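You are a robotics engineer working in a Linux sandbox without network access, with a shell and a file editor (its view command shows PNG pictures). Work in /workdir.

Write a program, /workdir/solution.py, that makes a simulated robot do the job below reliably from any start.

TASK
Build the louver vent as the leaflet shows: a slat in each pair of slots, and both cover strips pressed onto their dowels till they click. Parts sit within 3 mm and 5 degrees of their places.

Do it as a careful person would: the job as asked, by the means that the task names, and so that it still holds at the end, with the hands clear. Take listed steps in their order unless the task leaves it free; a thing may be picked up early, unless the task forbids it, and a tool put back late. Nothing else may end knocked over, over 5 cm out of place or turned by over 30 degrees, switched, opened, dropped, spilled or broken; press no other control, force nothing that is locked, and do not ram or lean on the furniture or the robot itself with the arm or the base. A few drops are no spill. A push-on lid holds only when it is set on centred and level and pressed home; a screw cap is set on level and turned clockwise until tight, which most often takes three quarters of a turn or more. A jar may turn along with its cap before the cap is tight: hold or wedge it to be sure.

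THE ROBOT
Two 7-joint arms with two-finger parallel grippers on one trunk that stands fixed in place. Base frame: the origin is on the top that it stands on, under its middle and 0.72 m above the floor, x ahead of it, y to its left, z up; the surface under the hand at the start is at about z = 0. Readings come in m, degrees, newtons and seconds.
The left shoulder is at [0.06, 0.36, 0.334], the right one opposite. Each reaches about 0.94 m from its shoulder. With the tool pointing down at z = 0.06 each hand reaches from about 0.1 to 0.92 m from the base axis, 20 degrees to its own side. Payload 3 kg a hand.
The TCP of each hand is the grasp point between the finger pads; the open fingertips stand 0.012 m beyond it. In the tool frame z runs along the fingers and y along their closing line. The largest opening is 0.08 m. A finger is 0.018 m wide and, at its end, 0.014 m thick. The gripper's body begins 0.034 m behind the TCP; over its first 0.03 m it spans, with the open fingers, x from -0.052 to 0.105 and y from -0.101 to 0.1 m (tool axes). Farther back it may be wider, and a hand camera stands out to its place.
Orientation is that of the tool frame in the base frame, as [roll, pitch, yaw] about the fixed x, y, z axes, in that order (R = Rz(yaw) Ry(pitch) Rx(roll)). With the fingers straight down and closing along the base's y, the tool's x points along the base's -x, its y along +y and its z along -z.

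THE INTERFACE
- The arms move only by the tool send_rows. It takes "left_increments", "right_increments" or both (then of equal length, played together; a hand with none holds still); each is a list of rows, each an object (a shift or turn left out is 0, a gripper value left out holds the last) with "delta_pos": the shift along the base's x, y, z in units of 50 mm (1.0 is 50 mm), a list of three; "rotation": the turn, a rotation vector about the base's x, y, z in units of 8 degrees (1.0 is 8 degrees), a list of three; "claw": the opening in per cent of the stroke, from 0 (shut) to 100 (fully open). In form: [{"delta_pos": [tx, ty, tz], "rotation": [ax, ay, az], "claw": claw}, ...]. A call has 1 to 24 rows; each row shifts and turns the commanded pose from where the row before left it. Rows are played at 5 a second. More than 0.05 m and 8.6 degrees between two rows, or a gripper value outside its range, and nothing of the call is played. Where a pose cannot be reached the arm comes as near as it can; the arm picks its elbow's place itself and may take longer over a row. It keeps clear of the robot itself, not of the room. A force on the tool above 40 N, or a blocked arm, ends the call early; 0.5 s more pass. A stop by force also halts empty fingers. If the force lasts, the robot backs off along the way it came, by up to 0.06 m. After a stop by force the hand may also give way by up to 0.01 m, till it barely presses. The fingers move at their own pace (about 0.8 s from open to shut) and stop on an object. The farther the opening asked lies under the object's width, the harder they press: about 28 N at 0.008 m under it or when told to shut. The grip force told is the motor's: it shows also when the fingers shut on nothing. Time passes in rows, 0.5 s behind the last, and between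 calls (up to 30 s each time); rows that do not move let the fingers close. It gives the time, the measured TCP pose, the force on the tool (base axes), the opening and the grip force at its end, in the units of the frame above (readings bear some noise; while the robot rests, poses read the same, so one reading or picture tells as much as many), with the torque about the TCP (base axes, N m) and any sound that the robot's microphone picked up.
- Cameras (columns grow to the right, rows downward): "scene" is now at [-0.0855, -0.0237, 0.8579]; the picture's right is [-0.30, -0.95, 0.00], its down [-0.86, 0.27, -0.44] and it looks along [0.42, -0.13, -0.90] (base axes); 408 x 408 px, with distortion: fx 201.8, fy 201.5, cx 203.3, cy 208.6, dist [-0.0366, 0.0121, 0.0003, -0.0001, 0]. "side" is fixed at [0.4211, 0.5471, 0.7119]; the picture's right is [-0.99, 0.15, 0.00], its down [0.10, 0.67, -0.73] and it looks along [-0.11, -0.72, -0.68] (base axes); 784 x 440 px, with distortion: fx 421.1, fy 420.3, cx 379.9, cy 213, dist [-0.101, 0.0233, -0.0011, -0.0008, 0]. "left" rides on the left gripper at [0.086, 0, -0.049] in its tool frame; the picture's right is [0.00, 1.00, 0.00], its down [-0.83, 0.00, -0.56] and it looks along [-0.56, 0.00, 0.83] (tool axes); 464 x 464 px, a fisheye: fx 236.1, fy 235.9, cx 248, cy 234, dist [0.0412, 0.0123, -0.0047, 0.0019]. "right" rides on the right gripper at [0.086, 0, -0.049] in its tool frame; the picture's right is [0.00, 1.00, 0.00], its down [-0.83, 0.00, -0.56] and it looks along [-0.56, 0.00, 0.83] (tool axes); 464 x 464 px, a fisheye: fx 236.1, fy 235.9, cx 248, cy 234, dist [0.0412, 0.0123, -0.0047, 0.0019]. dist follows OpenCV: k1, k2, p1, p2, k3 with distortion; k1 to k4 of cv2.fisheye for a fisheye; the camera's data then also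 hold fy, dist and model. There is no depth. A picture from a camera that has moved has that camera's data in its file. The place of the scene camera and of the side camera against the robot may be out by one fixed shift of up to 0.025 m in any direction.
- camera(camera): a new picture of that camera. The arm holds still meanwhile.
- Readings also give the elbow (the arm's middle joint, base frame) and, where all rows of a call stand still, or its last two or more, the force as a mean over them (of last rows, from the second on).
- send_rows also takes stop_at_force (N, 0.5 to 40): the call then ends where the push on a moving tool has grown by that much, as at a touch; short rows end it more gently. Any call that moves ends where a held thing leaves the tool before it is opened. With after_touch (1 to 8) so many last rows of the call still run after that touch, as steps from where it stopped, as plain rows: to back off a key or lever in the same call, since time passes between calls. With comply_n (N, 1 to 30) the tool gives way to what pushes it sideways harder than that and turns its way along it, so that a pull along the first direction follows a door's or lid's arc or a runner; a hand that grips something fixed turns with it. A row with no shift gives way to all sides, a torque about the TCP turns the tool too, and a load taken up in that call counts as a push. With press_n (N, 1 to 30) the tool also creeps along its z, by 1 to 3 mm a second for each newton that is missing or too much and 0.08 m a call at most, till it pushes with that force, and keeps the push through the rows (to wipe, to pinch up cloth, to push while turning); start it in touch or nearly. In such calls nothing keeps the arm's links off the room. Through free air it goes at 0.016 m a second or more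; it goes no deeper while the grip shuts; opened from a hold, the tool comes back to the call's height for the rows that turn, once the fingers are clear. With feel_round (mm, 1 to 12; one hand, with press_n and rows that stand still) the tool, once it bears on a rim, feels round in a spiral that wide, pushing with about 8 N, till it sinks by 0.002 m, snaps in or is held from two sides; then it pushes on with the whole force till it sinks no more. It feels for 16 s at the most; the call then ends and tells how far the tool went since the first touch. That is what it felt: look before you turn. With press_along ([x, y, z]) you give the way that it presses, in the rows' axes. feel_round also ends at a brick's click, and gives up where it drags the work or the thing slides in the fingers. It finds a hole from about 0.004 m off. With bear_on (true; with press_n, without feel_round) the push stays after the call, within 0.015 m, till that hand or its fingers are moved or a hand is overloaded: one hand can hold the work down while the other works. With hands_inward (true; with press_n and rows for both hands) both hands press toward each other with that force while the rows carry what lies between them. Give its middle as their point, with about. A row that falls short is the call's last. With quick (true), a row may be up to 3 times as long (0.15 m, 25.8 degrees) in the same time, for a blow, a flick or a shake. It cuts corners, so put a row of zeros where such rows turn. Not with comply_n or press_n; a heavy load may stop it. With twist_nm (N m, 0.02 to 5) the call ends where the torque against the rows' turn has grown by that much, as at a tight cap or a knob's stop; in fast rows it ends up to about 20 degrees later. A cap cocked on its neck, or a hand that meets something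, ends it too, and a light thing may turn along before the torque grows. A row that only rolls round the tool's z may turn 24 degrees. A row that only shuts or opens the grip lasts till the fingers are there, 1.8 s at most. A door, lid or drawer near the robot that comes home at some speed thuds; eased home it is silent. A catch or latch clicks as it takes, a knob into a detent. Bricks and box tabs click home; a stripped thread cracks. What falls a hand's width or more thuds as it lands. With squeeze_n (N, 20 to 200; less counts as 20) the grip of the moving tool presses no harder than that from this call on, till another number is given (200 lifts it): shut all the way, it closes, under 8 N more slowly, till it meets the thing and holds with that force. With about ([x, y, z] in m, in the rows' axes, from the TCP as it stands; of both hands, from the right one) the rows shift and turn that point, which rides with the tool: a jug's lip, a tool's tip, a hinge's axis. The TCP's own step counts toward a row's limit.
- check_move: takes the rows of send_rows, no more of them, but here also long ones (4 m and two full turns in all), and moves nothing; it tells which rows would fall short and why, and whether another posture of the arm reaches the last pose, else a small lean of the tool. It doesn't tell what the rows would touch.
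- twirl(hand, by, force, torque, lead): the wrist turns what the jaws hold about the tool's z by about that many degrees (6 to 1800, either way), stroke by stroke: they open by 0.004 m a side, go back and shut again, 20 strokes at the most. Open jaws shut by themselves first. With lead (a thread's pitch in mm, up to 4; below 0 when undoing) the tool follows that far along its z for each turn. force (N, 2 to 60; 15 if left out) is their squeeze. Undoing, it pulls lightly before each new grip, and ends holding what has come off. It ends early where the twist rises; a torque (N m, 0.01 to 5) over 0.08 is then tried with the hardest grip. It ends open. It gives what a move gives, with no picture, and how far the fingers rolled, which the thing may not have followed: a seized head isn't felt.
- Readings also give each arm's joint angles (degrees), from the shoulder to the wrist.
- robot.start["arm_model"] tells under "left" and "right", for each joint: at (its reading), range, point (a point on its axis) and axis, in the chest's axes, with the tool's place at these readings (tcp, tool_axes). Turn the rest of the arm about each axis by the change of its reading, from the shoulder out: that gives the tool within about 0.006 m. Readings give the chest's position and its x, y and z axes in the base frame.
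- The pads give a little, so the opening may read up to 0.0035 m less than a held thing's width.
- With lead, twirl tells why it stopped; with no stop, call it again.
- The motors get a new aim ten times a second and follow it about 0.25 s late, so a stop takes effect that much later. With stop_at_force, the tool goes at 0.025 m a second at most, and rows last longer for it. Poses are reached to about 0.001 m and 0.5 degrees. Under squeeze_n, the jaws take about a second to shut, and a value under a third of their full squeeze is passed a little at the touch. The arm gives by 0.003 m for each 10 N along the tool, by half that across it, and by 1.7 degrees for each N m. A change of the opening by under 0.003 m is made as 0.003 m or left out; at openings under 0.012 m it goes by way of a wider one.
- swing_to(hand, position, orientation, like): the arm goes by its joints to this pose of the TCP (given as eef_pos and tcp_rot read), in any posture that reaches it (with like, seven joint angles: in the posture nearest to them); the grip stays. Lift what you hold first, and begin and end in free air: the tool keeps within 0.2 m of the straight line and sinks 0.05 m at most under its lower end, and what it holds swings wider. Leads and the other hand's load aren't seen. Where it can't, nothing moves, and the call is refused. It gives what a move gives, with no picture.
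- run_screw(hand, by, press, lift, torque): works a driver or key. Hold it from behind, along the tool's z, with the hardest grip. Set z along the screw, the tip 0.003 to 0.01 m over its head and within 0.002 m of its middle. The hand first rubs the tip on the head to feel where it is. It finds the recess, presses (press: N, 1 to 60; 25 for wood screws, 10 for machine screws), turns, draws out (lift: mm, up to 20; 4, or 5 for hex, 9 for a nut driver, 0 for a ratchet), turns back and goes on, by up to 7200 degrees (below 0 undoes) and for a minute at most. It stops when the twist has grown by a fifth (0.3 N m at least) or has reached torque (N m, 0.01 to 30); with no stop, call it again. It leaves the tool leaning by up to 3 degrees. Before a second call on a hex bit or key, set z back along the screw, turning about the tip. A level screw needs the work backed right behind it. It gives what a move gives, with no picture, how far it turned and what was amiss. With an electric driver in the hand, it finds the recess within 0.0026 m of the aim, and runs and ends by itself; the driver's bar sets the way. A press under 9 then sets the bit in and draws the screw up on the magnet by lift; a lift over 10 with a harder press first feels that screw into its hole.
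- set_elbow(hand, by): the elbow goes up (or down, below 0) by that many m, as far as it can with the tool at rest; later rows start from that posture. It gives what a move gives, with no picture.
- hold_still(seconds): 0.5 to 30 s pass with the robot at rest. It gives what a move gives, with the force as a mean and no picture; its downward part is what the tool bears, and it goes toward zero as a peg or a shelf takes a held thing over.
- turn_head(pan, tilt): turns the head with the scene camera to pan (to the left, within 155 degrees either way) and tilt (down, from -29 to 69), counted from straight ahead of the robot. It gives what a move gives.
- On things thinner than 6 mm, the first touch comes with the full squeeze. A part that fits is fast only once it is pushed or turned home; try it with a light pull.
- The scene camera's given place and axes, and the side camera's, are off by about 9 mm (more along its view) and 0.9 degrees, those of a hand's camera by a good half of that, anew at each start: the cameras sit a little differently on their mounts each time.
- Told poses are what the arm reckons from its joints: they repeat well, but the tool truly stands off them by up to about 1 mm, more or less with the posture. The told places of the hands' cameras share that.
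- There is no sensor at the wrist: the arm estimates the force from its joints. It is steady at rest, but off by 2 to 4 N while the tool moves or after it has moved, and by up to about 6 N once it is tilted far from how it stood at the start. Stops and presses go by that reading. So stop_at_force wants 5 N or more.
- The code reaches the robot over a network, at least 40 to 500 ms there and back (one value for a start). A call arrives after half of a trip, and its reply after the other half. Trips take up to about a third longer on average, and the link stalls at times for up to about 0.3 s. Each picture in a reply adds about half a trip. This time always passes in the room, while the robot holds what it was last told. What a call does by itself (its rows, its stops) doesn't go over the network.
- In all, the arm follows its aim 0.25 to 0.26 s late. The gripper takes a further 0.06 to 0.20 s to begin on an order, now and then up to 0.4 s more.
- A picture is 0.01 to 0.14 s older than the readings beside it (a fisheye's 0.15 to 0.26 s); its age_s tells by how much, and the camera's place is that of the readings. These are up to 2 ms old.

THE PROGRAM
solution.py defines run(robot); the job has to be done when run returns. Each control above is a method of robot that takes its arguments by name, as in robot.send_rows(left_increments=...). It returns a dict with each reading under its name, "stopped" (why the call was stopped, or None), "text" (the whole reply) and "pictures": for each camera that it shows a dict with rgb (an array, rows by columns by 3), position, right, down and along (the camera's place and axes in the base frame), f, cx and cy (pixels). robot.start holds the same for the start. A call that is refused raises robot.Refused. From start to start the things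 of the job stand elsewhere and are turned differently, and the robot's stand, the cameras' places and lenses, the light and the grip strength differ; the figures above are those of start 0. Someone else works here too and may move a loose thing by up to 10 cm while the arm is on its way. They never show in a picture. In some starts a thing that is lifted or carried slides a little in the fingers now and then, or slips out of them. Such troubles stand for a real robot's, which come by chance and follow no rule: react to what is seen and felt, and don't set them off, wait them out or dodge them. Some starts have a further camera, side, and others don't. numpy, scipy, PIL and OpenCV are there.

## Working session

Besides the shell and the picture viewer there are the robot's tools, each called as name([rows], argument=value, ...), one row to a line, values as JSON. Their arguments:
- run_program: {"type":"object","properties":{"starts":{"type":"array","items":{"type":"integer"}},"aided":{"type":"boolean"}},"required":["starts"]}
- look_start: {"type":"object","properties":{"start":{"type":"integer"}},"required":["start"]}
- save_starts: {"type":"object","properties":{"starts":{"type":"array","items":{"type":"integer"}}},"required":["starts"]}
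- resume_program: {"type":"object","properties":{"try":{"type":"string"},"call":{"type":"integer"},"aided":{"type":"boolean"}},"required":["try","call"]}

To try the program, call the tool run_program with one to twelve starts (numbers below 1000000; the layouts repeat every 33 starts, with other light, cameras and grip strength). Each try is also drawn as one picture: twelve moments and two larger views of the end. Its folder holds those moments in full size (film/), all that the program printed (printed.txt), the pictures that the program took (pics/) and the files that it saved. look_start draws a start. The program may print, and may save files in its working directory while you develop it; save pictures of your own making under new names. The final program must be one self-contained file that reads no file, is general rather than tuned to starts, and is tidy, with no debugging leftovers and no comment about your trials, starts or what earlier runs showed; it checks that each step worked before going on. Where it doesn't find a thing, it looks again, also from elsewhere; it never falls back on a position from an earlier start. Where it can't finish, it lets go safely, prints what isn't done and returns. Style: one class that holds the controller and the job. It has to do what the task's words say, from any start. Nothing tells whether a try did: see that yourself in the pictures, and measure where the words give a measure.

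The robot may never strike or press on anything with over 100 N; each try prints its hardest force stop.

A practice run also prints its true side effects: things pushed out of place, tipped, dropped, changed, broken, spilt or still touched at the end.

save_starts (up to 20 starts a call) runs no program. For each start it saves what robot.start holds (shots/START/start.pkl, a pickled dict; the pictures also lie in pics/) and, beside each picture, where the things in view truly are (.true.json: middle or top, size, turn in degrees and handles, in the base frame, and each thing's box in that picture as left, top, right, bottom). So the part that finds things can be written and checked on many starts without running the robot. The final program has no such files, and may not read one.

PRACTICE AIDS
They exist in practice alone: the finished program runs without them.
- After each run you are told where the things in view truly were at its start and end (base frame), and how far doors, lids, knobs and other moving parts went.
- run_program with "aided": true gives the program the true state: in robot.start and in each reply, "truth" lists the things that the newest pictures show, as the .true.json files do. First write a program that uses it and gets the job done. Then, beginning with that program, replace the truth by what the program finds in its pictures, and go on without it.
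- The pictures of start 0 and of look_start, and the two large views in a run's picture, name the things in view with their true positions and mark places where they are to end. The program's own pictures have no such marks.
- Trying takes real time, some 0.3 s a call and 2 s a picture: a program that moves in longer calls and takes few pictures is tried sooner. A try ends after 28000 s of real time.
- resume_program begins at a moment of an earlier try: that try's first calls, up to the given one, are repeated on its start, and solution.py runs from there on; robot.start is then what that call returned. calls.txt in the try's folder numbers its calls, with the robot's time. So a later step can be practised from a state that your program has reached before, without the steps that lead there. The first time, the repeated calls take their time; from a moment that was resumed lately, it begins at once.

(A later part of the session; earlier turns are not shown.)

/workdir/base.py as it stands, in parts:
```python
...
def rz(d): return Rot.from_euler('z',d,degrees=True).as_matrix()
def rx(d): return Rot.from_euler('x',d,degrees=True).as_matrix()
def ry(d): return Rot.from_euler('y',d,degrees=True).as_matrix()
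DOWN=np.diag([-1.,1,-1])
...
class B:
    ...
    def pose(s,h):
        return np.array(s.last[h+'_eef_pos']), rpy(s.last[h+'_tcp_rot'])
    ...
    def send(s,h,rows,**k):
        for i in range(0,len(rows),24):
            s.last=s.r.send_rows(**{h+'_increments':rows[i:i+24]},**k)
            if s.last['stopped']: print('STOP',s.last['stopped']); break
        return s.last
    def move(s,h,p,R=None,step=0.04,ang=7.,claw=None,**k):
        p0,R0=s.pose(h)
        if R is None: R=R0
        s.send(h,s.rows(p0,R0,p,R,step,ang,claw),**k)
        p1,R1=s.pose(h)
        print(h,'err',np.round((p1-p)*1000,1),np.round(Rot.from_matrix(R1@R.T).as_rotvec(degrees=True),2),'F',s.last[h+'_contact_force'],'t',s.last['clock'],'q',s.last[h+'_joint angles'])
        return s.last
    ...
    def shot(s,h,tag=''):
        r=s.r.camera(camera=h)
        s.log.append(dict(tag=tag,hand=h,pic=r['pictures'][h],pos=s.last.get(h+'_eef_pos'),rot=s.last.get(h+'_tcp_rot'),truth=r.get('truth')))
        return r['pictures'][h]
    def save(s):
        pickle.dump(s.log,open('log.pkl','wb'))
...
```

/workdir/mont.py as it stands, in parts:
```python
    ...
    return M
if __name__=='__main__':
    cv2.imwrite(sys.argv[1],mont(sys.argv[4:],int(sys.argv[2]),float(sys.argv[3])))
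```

run_program(starts=[0], aided=true)

```text
start 0: the program ran to its end; ended at 26 s after 28 calls; force stops 0; side effects: none; picture: runs/003_start0/film.png
truly, at the start (base frame, m): louver slat middle [0.409, 0.246, 0.031], turned -88.0 degrees; louver slat middle [0.41, 0.206, 0.031], turned -88.0 degrees; louver slat middle [0.412, 0.166, 0.031], turned -88.0 degrees; louver slat middle [0.413, 0.126, 0.031], turned -88.0 degrees; louver slat middle [0.345, -0.39, 0.031], turned -124.0 degrees; louver slat middle [0.322, -0.423, 0.031], turned -124.0 degrees; louver slat middle [0.3, -0.456, 0.031], turned -124.0 degrees; louver slat middle [0.278, -0.489, 0.031], turned -124.0 degrees; louver slat middle [0.256, -0.523, 0.031], turned -124.0 degrees; cover strip middle [0.215, -0.083, 0.006], turned -92.0 degrees; cover strip middle [0.276, -0.134, 0.006], turned -89.0 degrees; leaflet middle [0.702, -0.117, 0.133], turned -93.0 degrees; slat stand middle [0.3, -0.456, 0.012], turned -34.0 degrees; louver frame middle [0.445, -0.13, 0.023], turned -90.0 degrees; slat stand middle [0.411, 0.186, 0.012], turned 2.0 degrees
truly, at the end (base frame, m): louver slat middle [0.409, 0.246, 0.031], turned -88.0 degrees; louver slat middle [0.41, 0.206, 0.031], turned -88.0 degrees; louver slat middle [0.412, 0.166, 0.031], turned -88.0 degrees; louver slat middle [0.413, 0.126, 0.031], turned -88.0 degrees; louver slat middle [0.345, -0.39, 0.031], turned -124.0 degrees; louver slat middle [0.322, -0.423, 0.031], turned -124.0 degrees; louver slat middle [0.3, -0.456, 0.031], turned -124.0 degrees; louver slat middle [0.278, -0.489, 0.031], turned -124.0 degrees; louver slat middle [0.256, -0.523, 0.031], turned -124.0 degrees; cover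 strip middle [0.215, -0.083, 0.006], turned -92.0 degrees; cover strip middle [0.276, -0.134, 0.006], turned -89.0 degrees; slat stand middle [0.411, 0.186, 0.012], turned 2.0 degrees; slat stand middle [0.3, -0.456, 0.012], turned -34.0 degrees; louver frame middle [0.445, -0.13, 0.023], turned -90.0 degrees; spring clamp middle [0.751, 0.336, 0.012], turned -98.0 degrees; leaflet middle [0.702, -0.117, 0.133], turned -93.0 degrees
lt': 0, 'foot_top_z': [0.012, 0.051]}, {'name': 'cover strip', 'centre': [0.215, -0.083, 0.006], 'size': [0.32, 0.026, 0.012], 'yaw': -92.0, 'tilt': 0, 'foot_top_z': [0.0, 0.012]}, {'name': 'cover strip', 'centre': [0.276, -0.134, 0.006], 'size': [0.32, 0.026, 0.012], 'yaw': -89.0, 'tilt': 0, 'foot_top_z': [0.0, 0.012]}, {'name': 'louver frame', 'centre': [0.445, -0.13, 0.023], 'size': [0.354, 0.21, 0.047], 'yaw': -90.0, 'tilt': 0, 'foot_top_z': [0.0, 0.047]}, {'name': 'leaflet', 'centre': [0.702, -0.117, 0.133], 'size': [0.42, 0.193, 0.265], 'yaw': -93.0, 'tilt': 0, 'foot_top_z': [0.0, 0.265]}, {'name': 'slat stand', 'centre': [0.3, -0.456, 0.012], 'size': [0.1, 0.2, 0.024], 'yaw': -34.0, 'tilt': 0, 'foot_top_z': [0.0, 0.024]}, {'name': 'slat stand', 'centre': [0.411, 0.186, 0.012], 'size': [0.1, 0.16, 0.024], 'yaw': 2.0, 'tilt': 0, 'foot_top_z': [0.0, 0.024]}], 'pictures': []}
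left err [ 0.1 -0.6  0.9] [0.18 0.1  0.08] F [0.6, -1.2, -0.2] t 2.8 q [42.1, 17.4, -5.2, 118.7, -30.5, 27.3, 62.7]
left err [ 0.3 -0.6 -0.5] [-0.09  0.2  -0.04] F [0.8, -0.8, 1.0] t 4.7 q [50.6, 37.8, -0.9, 85.2, -26.7, 43.6, 67.3]
left err [-0.3  0.9  0.2] [-0.36  0.   -0.27] F [2.7, -0.9, 0.9] t 6.1 q [53.7, 41.1, -3.3, 91.7, -30.6, 34.7, 74.8]
left err [ 0.4 -1.  -0.7] [ 0.  -0.3  0.1] F [1.6, -2.0, -0.8] t 8.0 q [48.2, 23.9, -11.1, 122.9, -39.8, 17.5, 75.3]
left err [-0.5  0.5  1.2] [0.2 0.2 0.2] F [0.8, 0.0, -0.4] t 9.8 q [40.1, 27.7, 10.8, 106.8, -6.9, 46.5, 54.6]
left err [ 0.1  0.2 -0.9] [-0.  -0.2 -0.3] F [0.4, 0.1, -0.7] t 11.2 q [35.7, 30.8, 8.6, 115.8, -8.2, 33.8, 49.6]
left err [ 0.2 -0.3  0.8] [ 0.1  0.2 -0.2] F [0.2, -0.9, 0.5] t 12.9 q [45.1, 45.9, 8.9, 87.8, -8.6, 47.1, 57.0]
left err [ 0.5  0.5 -0.8] [-0.2 -0.2  0.4] F [0.6, -0.6, -0.3] t 14.3 q [49.9, 38.0, 9.5, 102.8, -9.2, 39.8, 64.8]
left err [-0.3  0.8  0.2] [ 0.   0.1 -0.2] F [0.8, -0.9, -0.8] t 16.0 q [40.8, 23.3, 9.5, 129.1, -7.8, 28.2, 56.2]
left err [ 0.1 -1.1  0.1] [-0.  -0.1 -0.2] F [1.6, 0.3, -0.8] t 17.6 q [45.0, 10.3, 12.3, 151.7, -7.2, 18.4, 63.7]
left err [-0.4  0.2 -0.2] [0.1 0.  0.2] F [-0.1, -0.6, -0.5] t 18.9 q [43.6, -1.5, 15.1, 152.3, 0.7, 29.2, 58.3]
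left err [ 0.5  0.6 -0.4] [-0.   0.1  0.1] F [0.3, -0.5, -0.6] t 20.7 q [28.5, -7.2, -1.6, 159.4, -0.2, 27.9, 27.2]
left err [-0.2 -0.8  0.9] [ 0.1 -0.1  0.2] F [0.3, -0.7, -0.5] t 22.0 q [29.7, 0.3, 0.5, 165.4, -0.5, 14.3, 30.8]
left err [ 1.   0.7 -0.5] [ 0.1  0.1 -0.4] F [1.1, -1.1, -1.6] t 25.5 q [20.6, 5.8, 5.3, 157.4, -1.8, 17.1, -62.8]
```

```bash
cd /workdir; ls -R runs/003_start0; cut -c1-1500 runs/003_start0/printed.txt | head -40; cat runs/003_start0/calls.txt | cut -c1-200| head
```

```text
runs/003_start0:
calls.txt
film
film.png
log.pkl
pics
printed.txt
solution.py

runs/003_start0/film:
00_0s.png
01_0s.png
02_6s.png
03_6s.png
04_11s.png
05_11s.png
06_18s.png
07_18s.png
08_26s.png
09_26s.png
10_26s.png
11_26s.png

runs/003_start0/pics:
000_left.json
000_left.png
000_right.json
000_right.png
000_scene.json
000_scene.png
000_side.json
000_side.png
003_left.json
003_left.png
005_left.json
005_left.png
008_left.json
008_left.png
010_left.json
010_left.png
012_left.json
012_left.png
015_left.json
015_left.png
017_left.json
017_left.png
019_left.json
019_left.png
021_left.json
021_left.png
024_left.json
024_left.png
027_left.json
027_left.png
029_left.json
029_left.png
032_left.json
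032_left.png
[{'name': 'louver slat', 'centre': [0.409, 0.246, 0.031], 'size': [0.006, 0.155, 0.038], 'yaw': -88.0, 'tilt': 0, 'foot_top_z': [0.012, 0.051]}, {'name': 'louver slat', 'centre': [0.41, 0.206, 0.031], 'size': [0.006, 0.155, 0.038], 'yaw': -88.0, 'tilt': 0, 'foot_top_z': [0.012, 0.051]}, {'name': 'louver slat', 'centre': [0.412, 0.166, 0.031], 'size': [0.006, 0.155, 0.038], 'yaw': -88.0, 'tilt': 0, 'foot_top_z': [0.012, 0.051]}, {'name': 'louver slat', 'centre': [0.413, 0.126, 0.031], 'size': [0.006, 0.155, 0.038], 'yaw': -88.0, 'tilt': 0, 'foot_top_z': [0.012, 0.051]}, {'name': 'louver slat', 'centre': [0.345, -0.39, 0.031], 'size': [0.006, 0.155, 0.038], 'yaw': -124.0, 'tilt': 0, 'foot_top_z': [0.012, 0.051]}, {'name': 'louver slat', 'centre': [0.322, -0.423, 0.031], 'size': [0.006, 0.155, 0.038], 'yaw': -124.0, 'tilt': 0, 'foot_top_z': [0.012, 0.051]}, {'name': 'louver slat', 'centre': [0.3, -0.456, 0.031], 'size': [0.006, 0.155, 0.038], 'yaw': -124.0, 'tilt': 0, 'foot_top_z': [0.012, 0.051]}, {'name': 'louver slat', 'centre': [0.278, -0.489, 0.031], 'size': [0.006, 0.155, 0.038], 'yaw': -124.0, 'tilt': 0, 'foot_top_z': [0.012, 0.051]}, {'name': 'louver slat', 'centre': [0.256, -0.523, 0.031], 'size': [0.006, 0.155, 0.038], 'yaw': -124.0, 'tilt': 0, 'foot_top_z': [0.012, 0.051]}, {'name': 'cover strip', 'centre': [0.215, -0.083, 0.006], 'size': [0.32, 0.026, 0.012], 'yaw': -92.0, 'tilt': 0, 'foot_top_z': [0.0, 0.012]}, {'name': 'cover strip', 'centre': [0.276, -0.134, 0.006
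left err [-0.1  0.3 -0.3] [ 0.  -0.1  0. ] F [1.2, -1.0, -0.4] t 1.2 q [37.8, 14.0, 5.4, 113.0, -1.7, 53.0, 44.2]
clock: 1.2
left_eef_pos: [0.4999, -0.0497, 0.2497]
left_tcp_rot: [180.0, 0.1, -180.0]
left_contact_force: [1.2, -1.0, -0.4]
left_ft_torque: [-0.02, 0.15, 0.09]
left_opening: 0.08
left_grip_force: 0.1
left_joint angles: [37.8, 14.0, 5.4, 113.0, -1.7, 53.0, 44.2]
left_elbow: [0.1779, 0.2581, 0.6209]
right_eef_pos: [0.3904, -0.464, 0.2976]
right_tcp_rot: [179.9, 0.0, -180.0]
right_contact_force: [0.0, 0.0, 0.0]
right_ft_torque: [0.0, 0.0, 0.01]
right_opening: 0.08
right_grip_force: 0.0
right_joint angles: [-18.8, -34.2, 1.3, 156.7, 0.9, 57.5, -18.2]
right_elbow: [-0.0431, -0.3231, 0.642]
left joints allow a turn about the tool's z of: [260.0, -80.0]
chest position: [0.0001, 0.0001, 0.3341]
chest axes: [[1.0, 0.0, 0.0], [0.0, 1.0, 0.0], [0.0, 0.0, 1.0]]
head pan, tilt: [-17.6, 64.2]
{'stopped': None, 'clock': 1.2, 'left_eef_pos': [0.4999, -0.0497, 0.2497], 'left_tcp_rot': [180.0, 0.1, -180.0], 'left_contact_force': [1.2, -1.0, -0.4], 'left_ft_torque': [-0.02, 0.15, 0.09], 'left_opening': 0.08, 'left_grip_force': 0.1, 'left_joint angles': [37.8, 14.0, 5.4, 113.0, -1.7, 53.0, 44.2], 'left_elbow': [0.1779, 0.2581, 0.6209], 'right_eef_pos': [0.3904, -0.464, 0.2976], 'right_tcp_rot': [179.9, 0.0, -180.0], 'right_contact_force': [0.0, 0.0, 0.0], 'right_ft_torque': [0.0, 0.0, 0.01], 'right_opening': 0.08, 'right_grip_force': 0.0, 'right_joint angles': [-18.8, -34.2, 1.3, 156.7, 0.9, 57.5, -18.2], 'right_elbow': [-0.0431, -0.3231, 0.642], "left joints allow a turn about the tool's z of": [260.0, -80.0], 'chest position': [0.0001, 0.0001, 0.3341], 'chest axes': [[1.0, 0.0, 0.0], [0.0, 1.0, 0.0], [0.0, 0.0, 1.0]], 'head pan, tilt': [-17.6, 64.2], 'truth': [{'name': 'louver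 slat', 'centre': [0.409, 0.246, 0.031], 'size': [0.006, 0.155, 0.038], 'yaw': -88.0, 'tilt': 0, 'foot_top_z': [0.012, 0.051]}, {'name': 'louver slat', 'centre': [0.41, 0.206, 0.031], 'size': [0.006, 0.155, 0.038], 'yaw': -88.0, 'tilt': 0, 'foot_top_z': [0.012, 0.051]}, {'name': 'louver slat', 'centre': [0.412, 0.166, 0.031], 'size': [0.006, 0.155, 0.038], 'yaw': -88.0, 'tilt': 0, 'foot_top_z': [0.012, 0.051]}, {'name': 'louver slat', 'centre': [0.413, 0.126, 0.031], 'size': [0.006, 0.155, 0.038], 'yaw': -88.0, 'tilt': 0, 'foot_top_z': [0.012, 0.051]}, {'name': 'louver slat', 'centre': [0.345, -0
left err [ 0.1 -0.6  0.9] [0.18 0.1  0.08] F [0.6, -1.2, -0.2] t 2.8 q [42.1, 17.4, -5.2, 118.7, -30.5, 27.3, 62.7]
left err [ 0.3 -0.6 -0.5] [-0.09  0.2  -0.04] F [0.8, -0.8, 1.0] t 4.7 q [50.6, 37.8, -0.9, 85.2, -26.7, 43.6, 67.3]
left err [-0.3  0.9  0.2] [-0.36  0.   -0.27] F [2.7, -0.9, 0.9] t 6.1 q [53.7, 41.1, -3.3, 91.7, -30.6, 34.7, 74.8]
left err [ 0.4 -1.  -0.7] [ 0.  -0.3  0.1] F [1.6, -2.0, -0.8] t 8.0 q [48.2, 23.9, -11.1, 122.9, -39.8, 17.5, 75.3]
left err [-0.5  0.5  1.2] [0.2 0.2 0.2] F [0.8, 0.0, -0.4] t 9.8 q [40.1, 27.7, 10.8, 106.8, -6.9, 46.5, 54.6]
left err [ 0.1  0.2 -0.9] [-0.  -0.2 -0.3] F [0.4, 0.1, -0.7] t 11.2 q [35.7, 30.8, 8.6, 115.8, -8.2, 33.8, 49.6]
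left err [ 0.2 -0.3  0.8] [ 0.1  0.2 -0.2] F [0.2, -0.9, 0.5] t 12.9 q [45.1, 45.9, 8.9, 87.8, -8.6, 47.1, 57.0]
left err [ 0.5  0.5 -0.8] [-0.2 -0.2  0.4] F [0.6, -0.6, -0.3] t 14.3 q [49.9, 38.0, 9.5, 102.8, -9.2, 39.8, 64.8]
left err [-0.3  0.8  0.2] [ 0.   0.1 -0.2] F [0.8, -0.9, -0.8] t 16.0 q [40.8, 23.3, 9.5, 129.1, -7.8, 28.2, 56.2]
left err [ 0.1 -1.1  0.1] [-0.  -0.1 -0.2] F [1.6, 0.3, -0.8] t 17.6 q [45.0, 10.3, 12.3, 151.7, -7.2, 18.4, 63.7]
left err [-0.4  0.2 -0.2] [0.1 0.  0.2] F [-0.1, -0.6, -0.5] t 18.9 q [43.6, -1.5, 15.1, 152.3, 0.7, 29.2, 58.3]
left err [ 0.5  0.6 -0.4] [-0.   0.1  0.1] F [0.3, -0.5, -0.6] t 20.7 q [28.5, -7.2, -1.6, 159.4, -0.2, 27.9, 27.2]
left err [-0.2 -0.8  0.9] [ 0.1 -0.1  0.2] F [0.3, -0.7, -0.5] t 22.0 q [29.7, 0.3, 0.5, 165.4, -0.5, 14.3, 30.8]
left err [ 1.   0.7 -0.5] [ 0.1  0.1 -0.4] F [1.1, -1.1, -1.6] t 25.5 q [20.6, 5.8, 5.3, 157.4, -1.8, 17.1, -62.8]
1 1.2 s send_rows
2 2.8 s send_rows
3 3.0 s camera
4 4.7 s send_rows
5 4.8 s camera
6 6.1 s send_rows
7 6.3 s camera
8 8.0 s send_rows
9 8.1 s camera
10 9.8 s send_rows
```

```bash
cd /workdir; cat > show.py <<'E'
import sys,pickle,cv2,numpy as np
def load(run): return pickle.load(open(f'runs/{run}/log.pkl','rb'))
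def tile(ims,cols,scale=1.0,labels=None):
    h=max(i.shape[0] for i in ims); w=max(i.shape[1] for i in ims)
    h2,w2=int(h*scale),int(w*scale)
    rows=(len(ims)+cols-1)//cols
    M=np.zeros((rows*h2,cols*w2,3),np.uint8)
    for k,i in enumerate(ims):
        if i.ndim==2: i=np.dstack([i]*3)
        i=cv2.resize(i,(int(i.shape[1]*scale),int(i.shape[0]*scale)),interpolation=cv2.INTER_CUBIC if scale>1 else cv2.INTER_AREA)
        r,c=divmod(k,cols); M[r*h2:r*h2+i.shape[0],c*w2:c*w2+i.shape[1]]=i
        cv2.putText(M,str(labels[k] if labels else k),(c*w2+3,r*h2+14),0,0.5,(0,255,0),1)
    return M
def out(name,M): cv2.imwrite(f'/workdir/v/{name}.png',M[...,::-1] if M.ndim==3 else M)
if __name__=='__main__':
    L=load(sys.argv[1]); idx=eval(sys.argv[2]); idx=[i for i in idx if i<len(L)]
    flip=len(sys.argv)>5
    out('a',tile([np.ascontiguousarray(L[i]['pic']['rgb'][::-1,::-1]) if flip else L[i]['pic']['rgb'] for i in idx],int(sys.argv[3]),float(sys.argv[4]),[f"{i} {L[i]['tag']}" for i in idx]))
E
python3 show.py 003_start0 'range(4)' 2 1.7 f; cp v/a.png v/b.png;  python3 show.py 003_start0 'range(5,9)' 2 1.7; cp v/a.png v/c.png; python3 show.py 003_start0 '[9,10,11,12]' 2 1.5
```

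```text
(no output)
```

View /workdir/v/b.png

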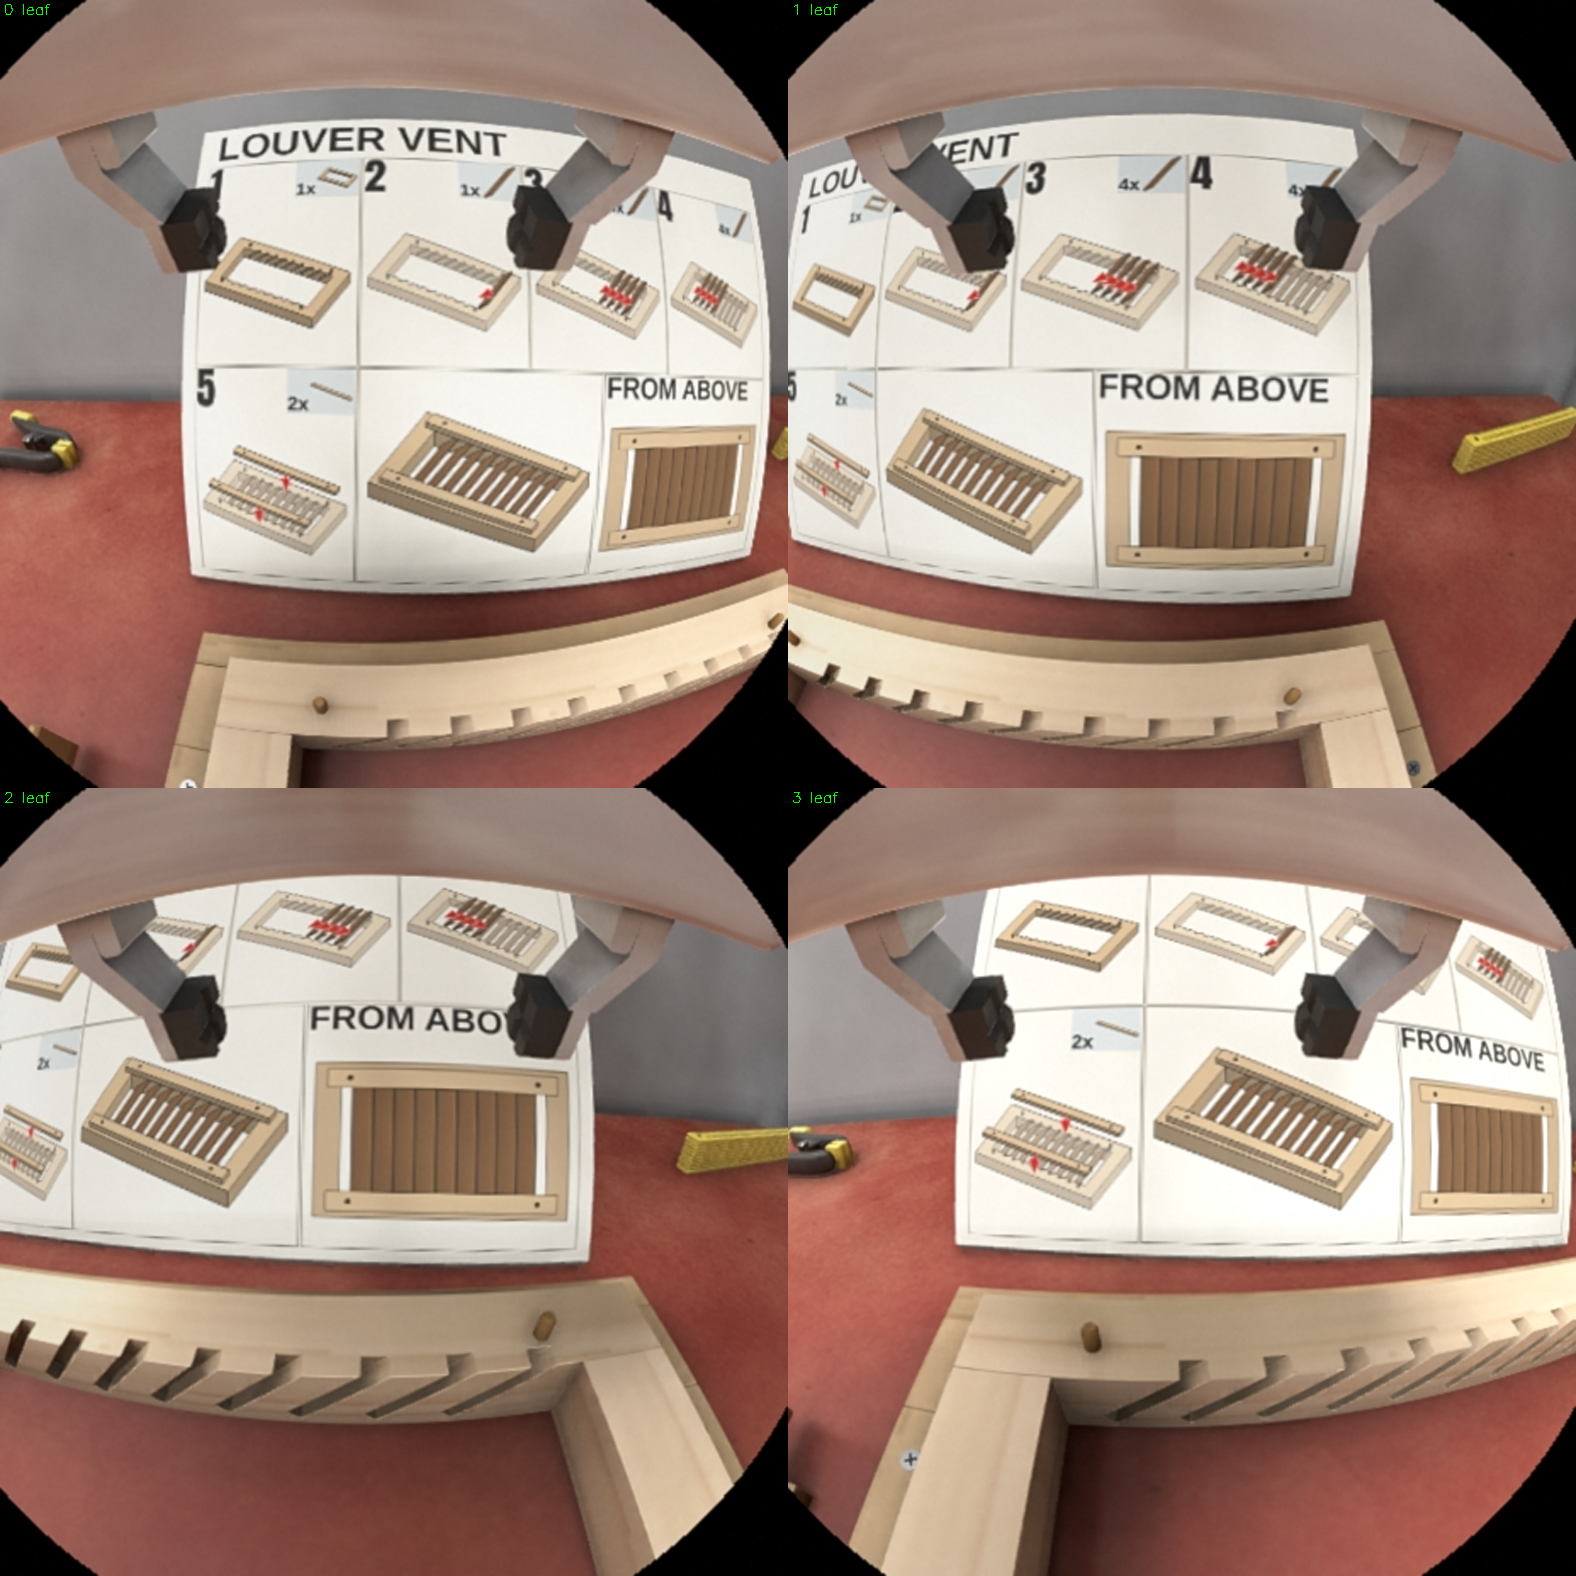

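View /workdir/v/c.png

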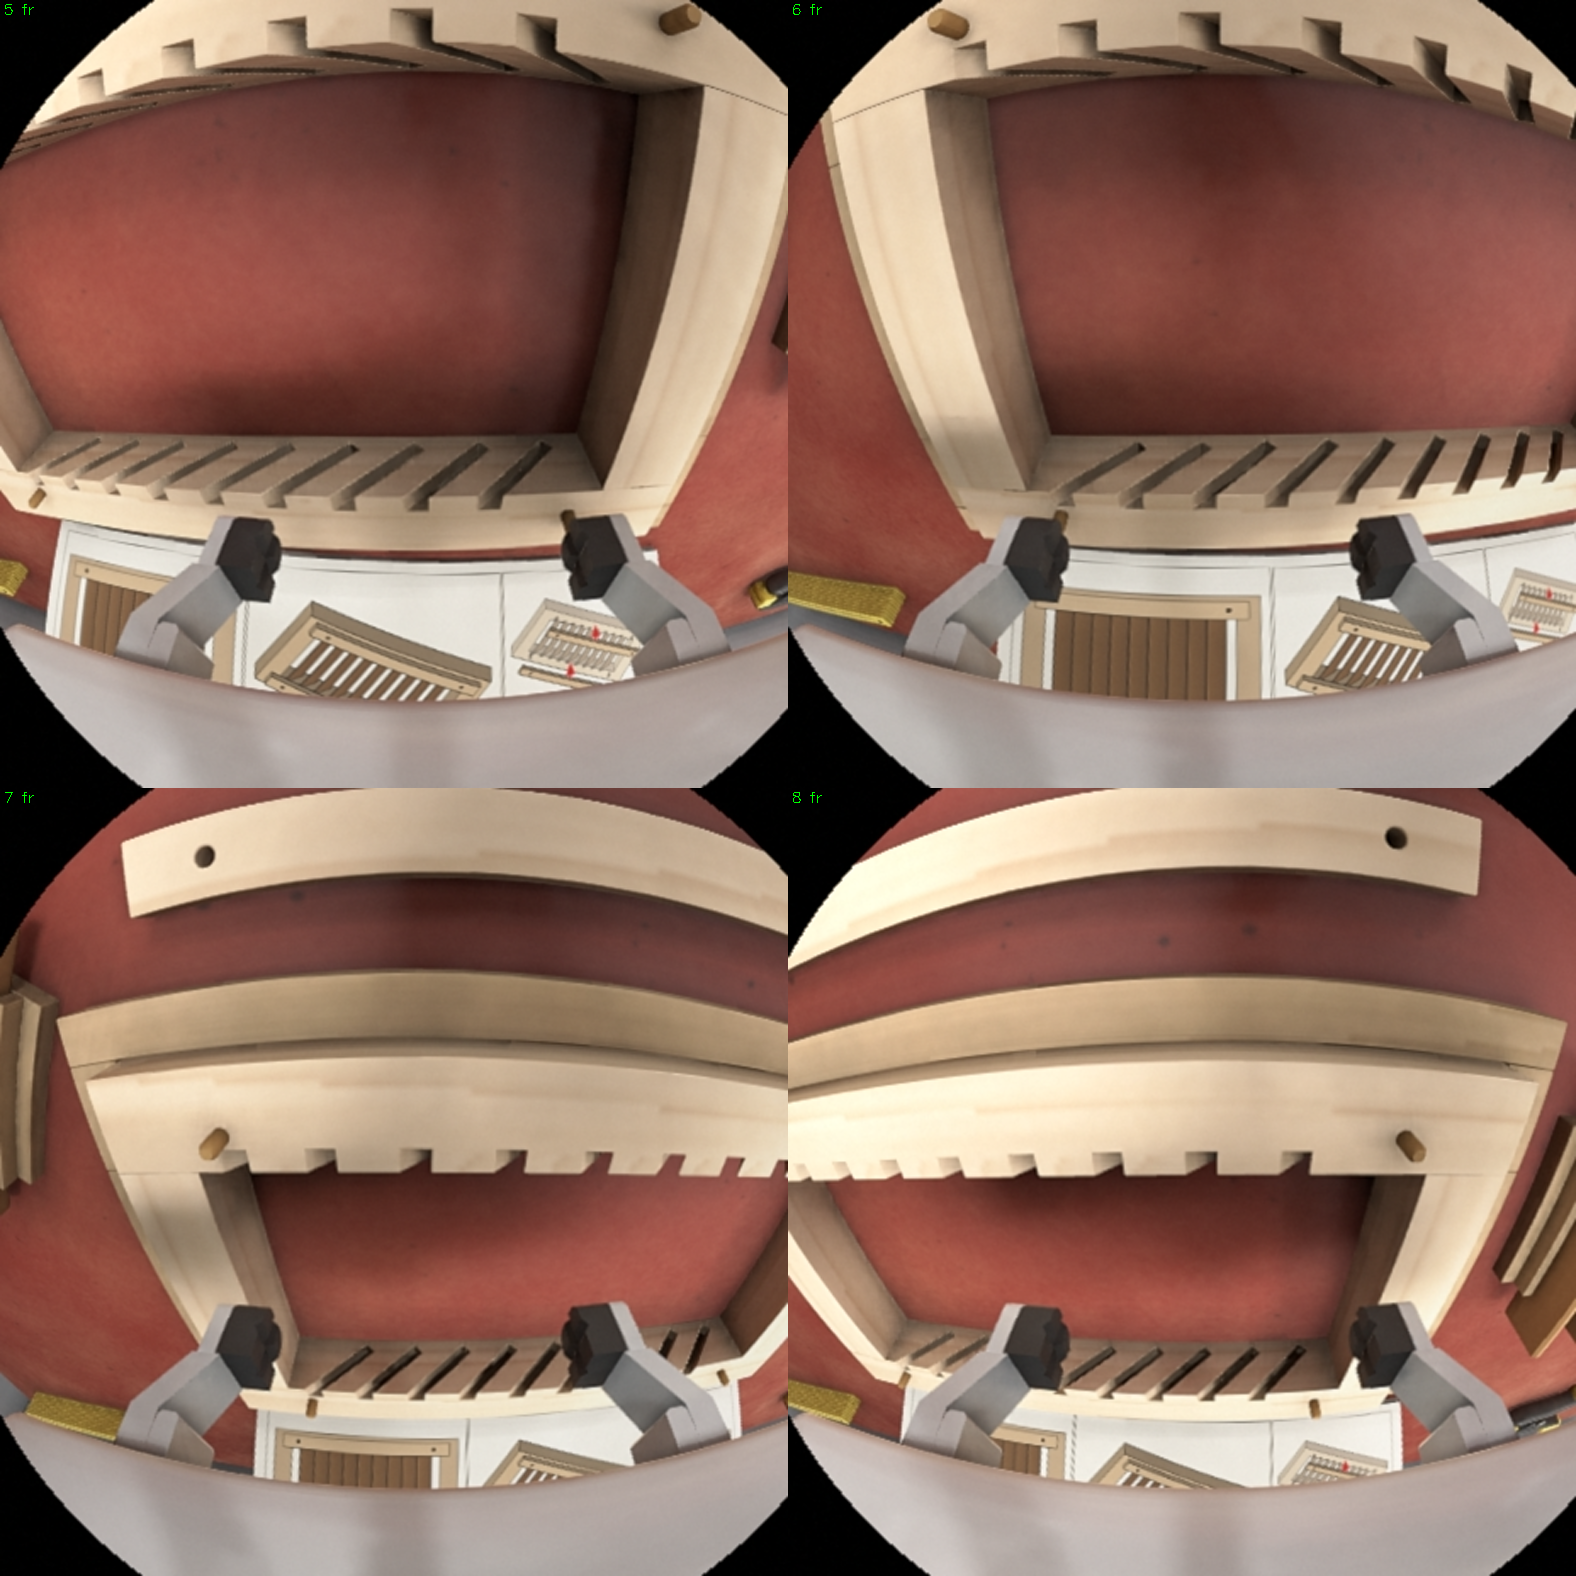

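View /workdir/v/a.png

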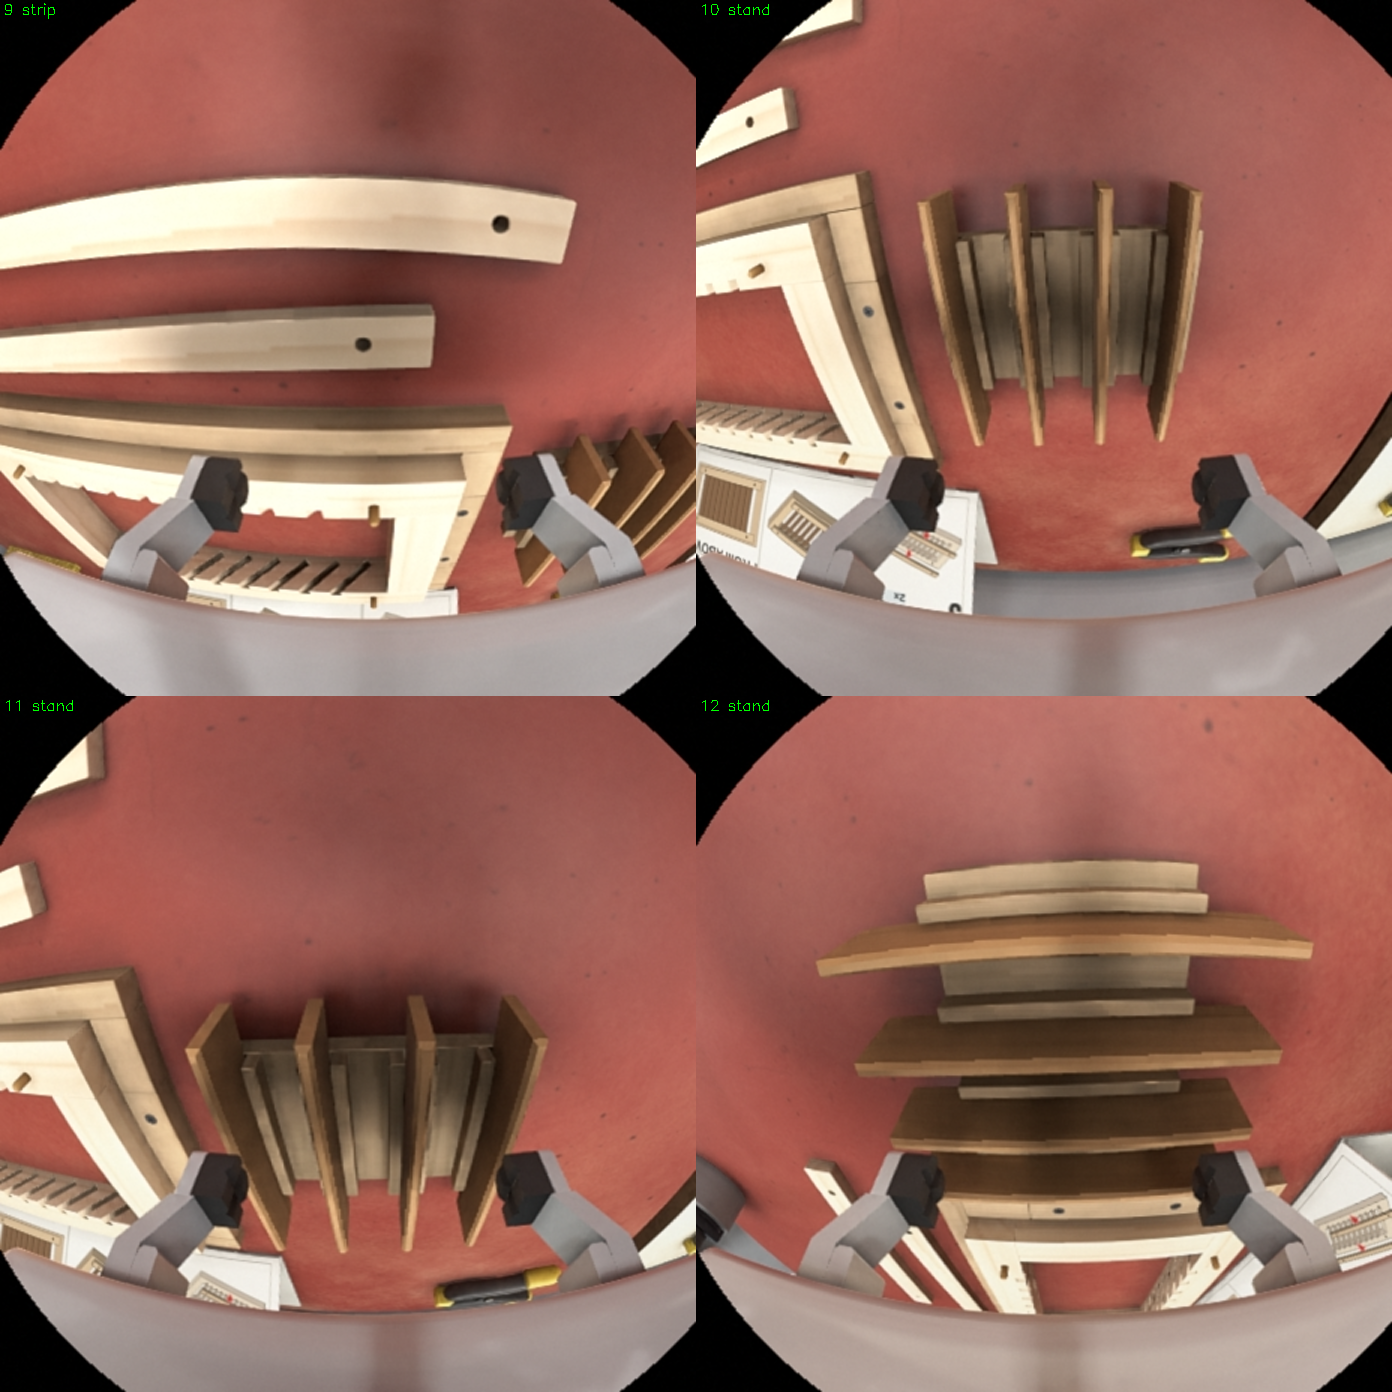

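```bash
cd /workdir; cat > vis0.py <<'E'
import numpy as np, cv2
from base import *
from show import *
def camR(p): 
    M=np.stack([p['right'],p['down'],p['along']],1); u,_,vt=np.linalg.svd(M); return u@vt
def proj_cam(p,X):
    r=np.hypot(X[...,0],X[...,1])+1e-12
    if p['model']=='fisheye':
        th=np.arctan2(r,X[...,2]); k=p['dist']; t2=th*th
        s=th*(1+t2*(k[0]+t2*(k[1]+t2*(k[2]+t2*k[3]))))/r
        x,y=X[...,0]*s,X[...,1]*s
    else:
        z=np.maximum(X[...,2],1e-3); a,b=X[...,0]/z,X[...,1]/z; k=p['dist']; r2=a*a+b*b
        s=1+r2*(k[0]+r2*(k[1]+r2*k[4]))
        x=a*s+2*k[2]*a*b+k[3]*(r2+2*a*a); y=b*s+k[2]*(r2+2*b*b)+2*k[3]*a*b
    return np.stack([p['f']*x+p['cx'],p['fy']*y+p['cy']],-1)
def proj(p,P,d=np.zeros(6)):
    R=camR(p); c=p['position']+R@d[:3]; R=R@Rot.from_rotvec(d[3:]).as_matrix()
    return proj_cam(p,(np.asarray(P)-c)@R)
def ortho(p,o,a,b,w,h,res,d=np.zeros(6)):
    i,j=np.meshgrid(np.arange(w)-(w-1)/2,np.arange(h)-(h-1)/2)
    P=np.asarray(o)+res*(i[...,None]*np.asarray(a,float)+j[...,None]*np.asarray(b,float))
    uv=proj(p,P,d).astype(np.float32)
    return cv2.remap(p['rgb'],uv[...,0],uv[...,1],cv2.INTER_CUBIC)
def grid(im,res,step=0.01):
    im=im.copy(); h,w=im.shape[:2]
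    for k in range(-50,51):
        x=int(round((w-1)/2+k*step/res)); y=int(round((h-1)/2+k*step/res)); L=14 if k%5==0 else 6
        cv2.line(im,(x,0),(x,L),(0,255,255),1); cv2.line(im,(0,y),(L,y),(0,255,255),1)
        if k%5==0: cv2.putText(im,str(k*10),(x-10,26),0,0.4,(0,255,255)); cv2.putText(im,str(k*10),(16,y+4),0,0.4,(0,255,255))
    return im
E
python3 - <<'E'
from vis0 import *
L=load('003_start0')
res=0.0003
ims=[grid(ortho(L[i]['pic'],[0.445,-0.13,0.036],[0,-1,0],[-1,0,0],1400,860,res),res) for i in (4,)]
ims+=[grid(ortho(L[i]['pic'],[0.445+0.07,-0.13,0.018],[0,-1,0],[0,0,-1],1400,200,res),res) for i in (2,3,5)]
out('a',np.vstack(ims))
E
```

```text
(no output)
```

View /workdir/v/a.png

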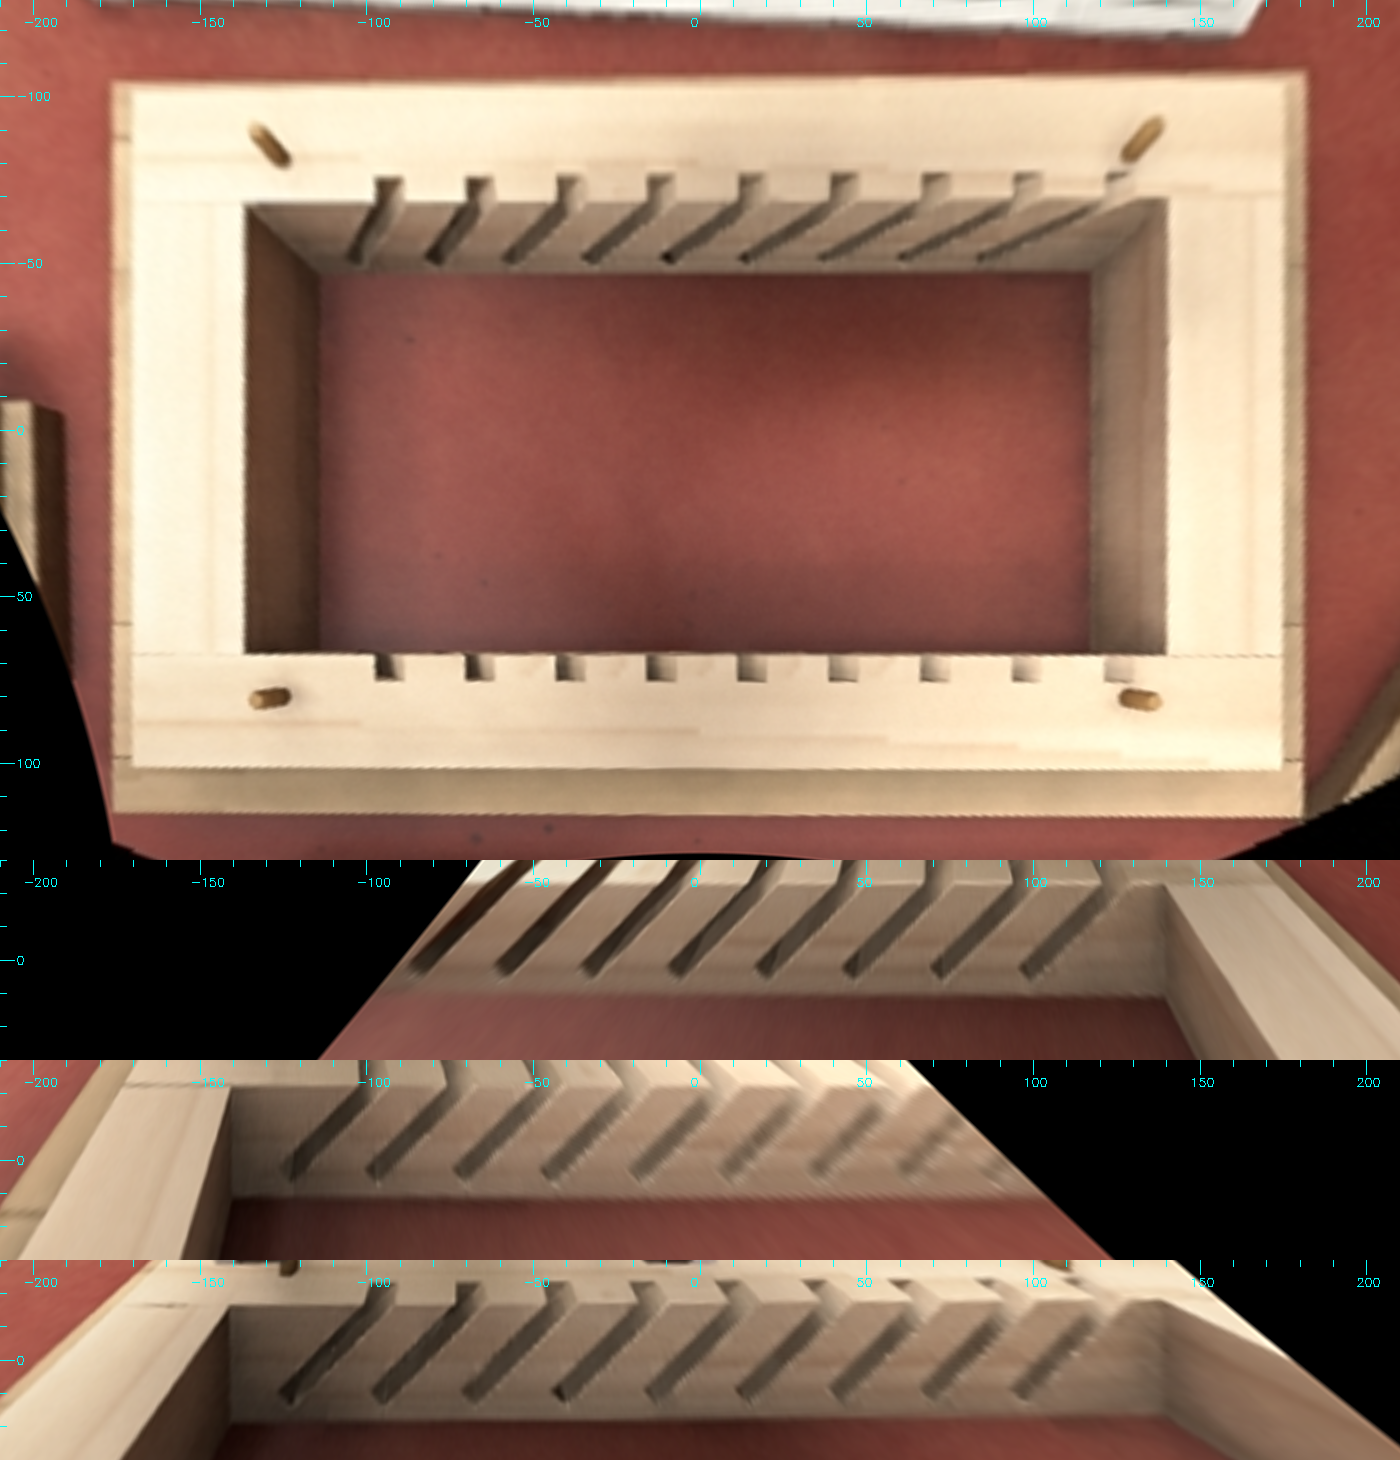

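```bash
cd /workdir; cat base.py > solution.py; cat >> solution.py <<'E'
def run(robot):
    b=B(robot)
    b.move('left',[0.45,0.25,0.25],DOWN)
    h='right'
    b.move(h,[0.445,-0.2,0.15],DOWN)
    b.move(h,[0.445,-0.2,0.08],DOWN)
    p0,_=b.pose(h); c=np.zeros(3)
    for d in [(0,0,0)]*3+[(0.3,0,0)]*5+[(-0.3,0,0)]*6+[(0,0.3,0)]*5+[(0,-0.3,0)]*6+[(0,0,0.3)]*4+[(0,0,-0.3)]*4+[(5,0,0),(0,0,0),(-5,0,0),(0,0,0)]:
        c+=d
        b.send(h,[{'delta_pos':[x/50 for x in d]}])
        print(np.round(c,1),np.round((b.pose(h)[0]-p0)*1000,1),b.last[h+'_tcp_rot'],b.last[h+'_contact_force'])
    for h in ['right','left']:
      for (x,y,z,yaw,roll,pit) in [(0.47,-0.13,0.15,0,0,0),(0.47,-0.19,0.09,0,0,0),(0.47,-0.07,0.09,0,0,0),(0.43,-0.13,0.10,0,0,0),(0.445,-0.2,0.11,0,30,0),(0.445,-0.12,0.11,0,30,0),(0.445,-0.06,0.11,0,-30,0),
         (0.445,-0.13,0.13,40,0,0),(0.445,-0.13,0.13,-40,0,0),(0.445,-0.13,0.13,-90 if h=='left' else 90,0,0),(0.48,-0.13,0.13,0,0,25),(0.48,-0.07,0.10,0,0,25),(0.48,-0.19,0.10,0,0,25)]:
        b.move(h,[x,y,z],rz(yaw)@rx(roll)@ry(pit)@DOWN)
        b.send(h,[{},{}])
        b.shot(h,'fr')
      b.move(h,[0.45,0.25 if h=='left' else -0.5,0.25],DOWN)
    b.save()
E
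```

```text
(no output)
```

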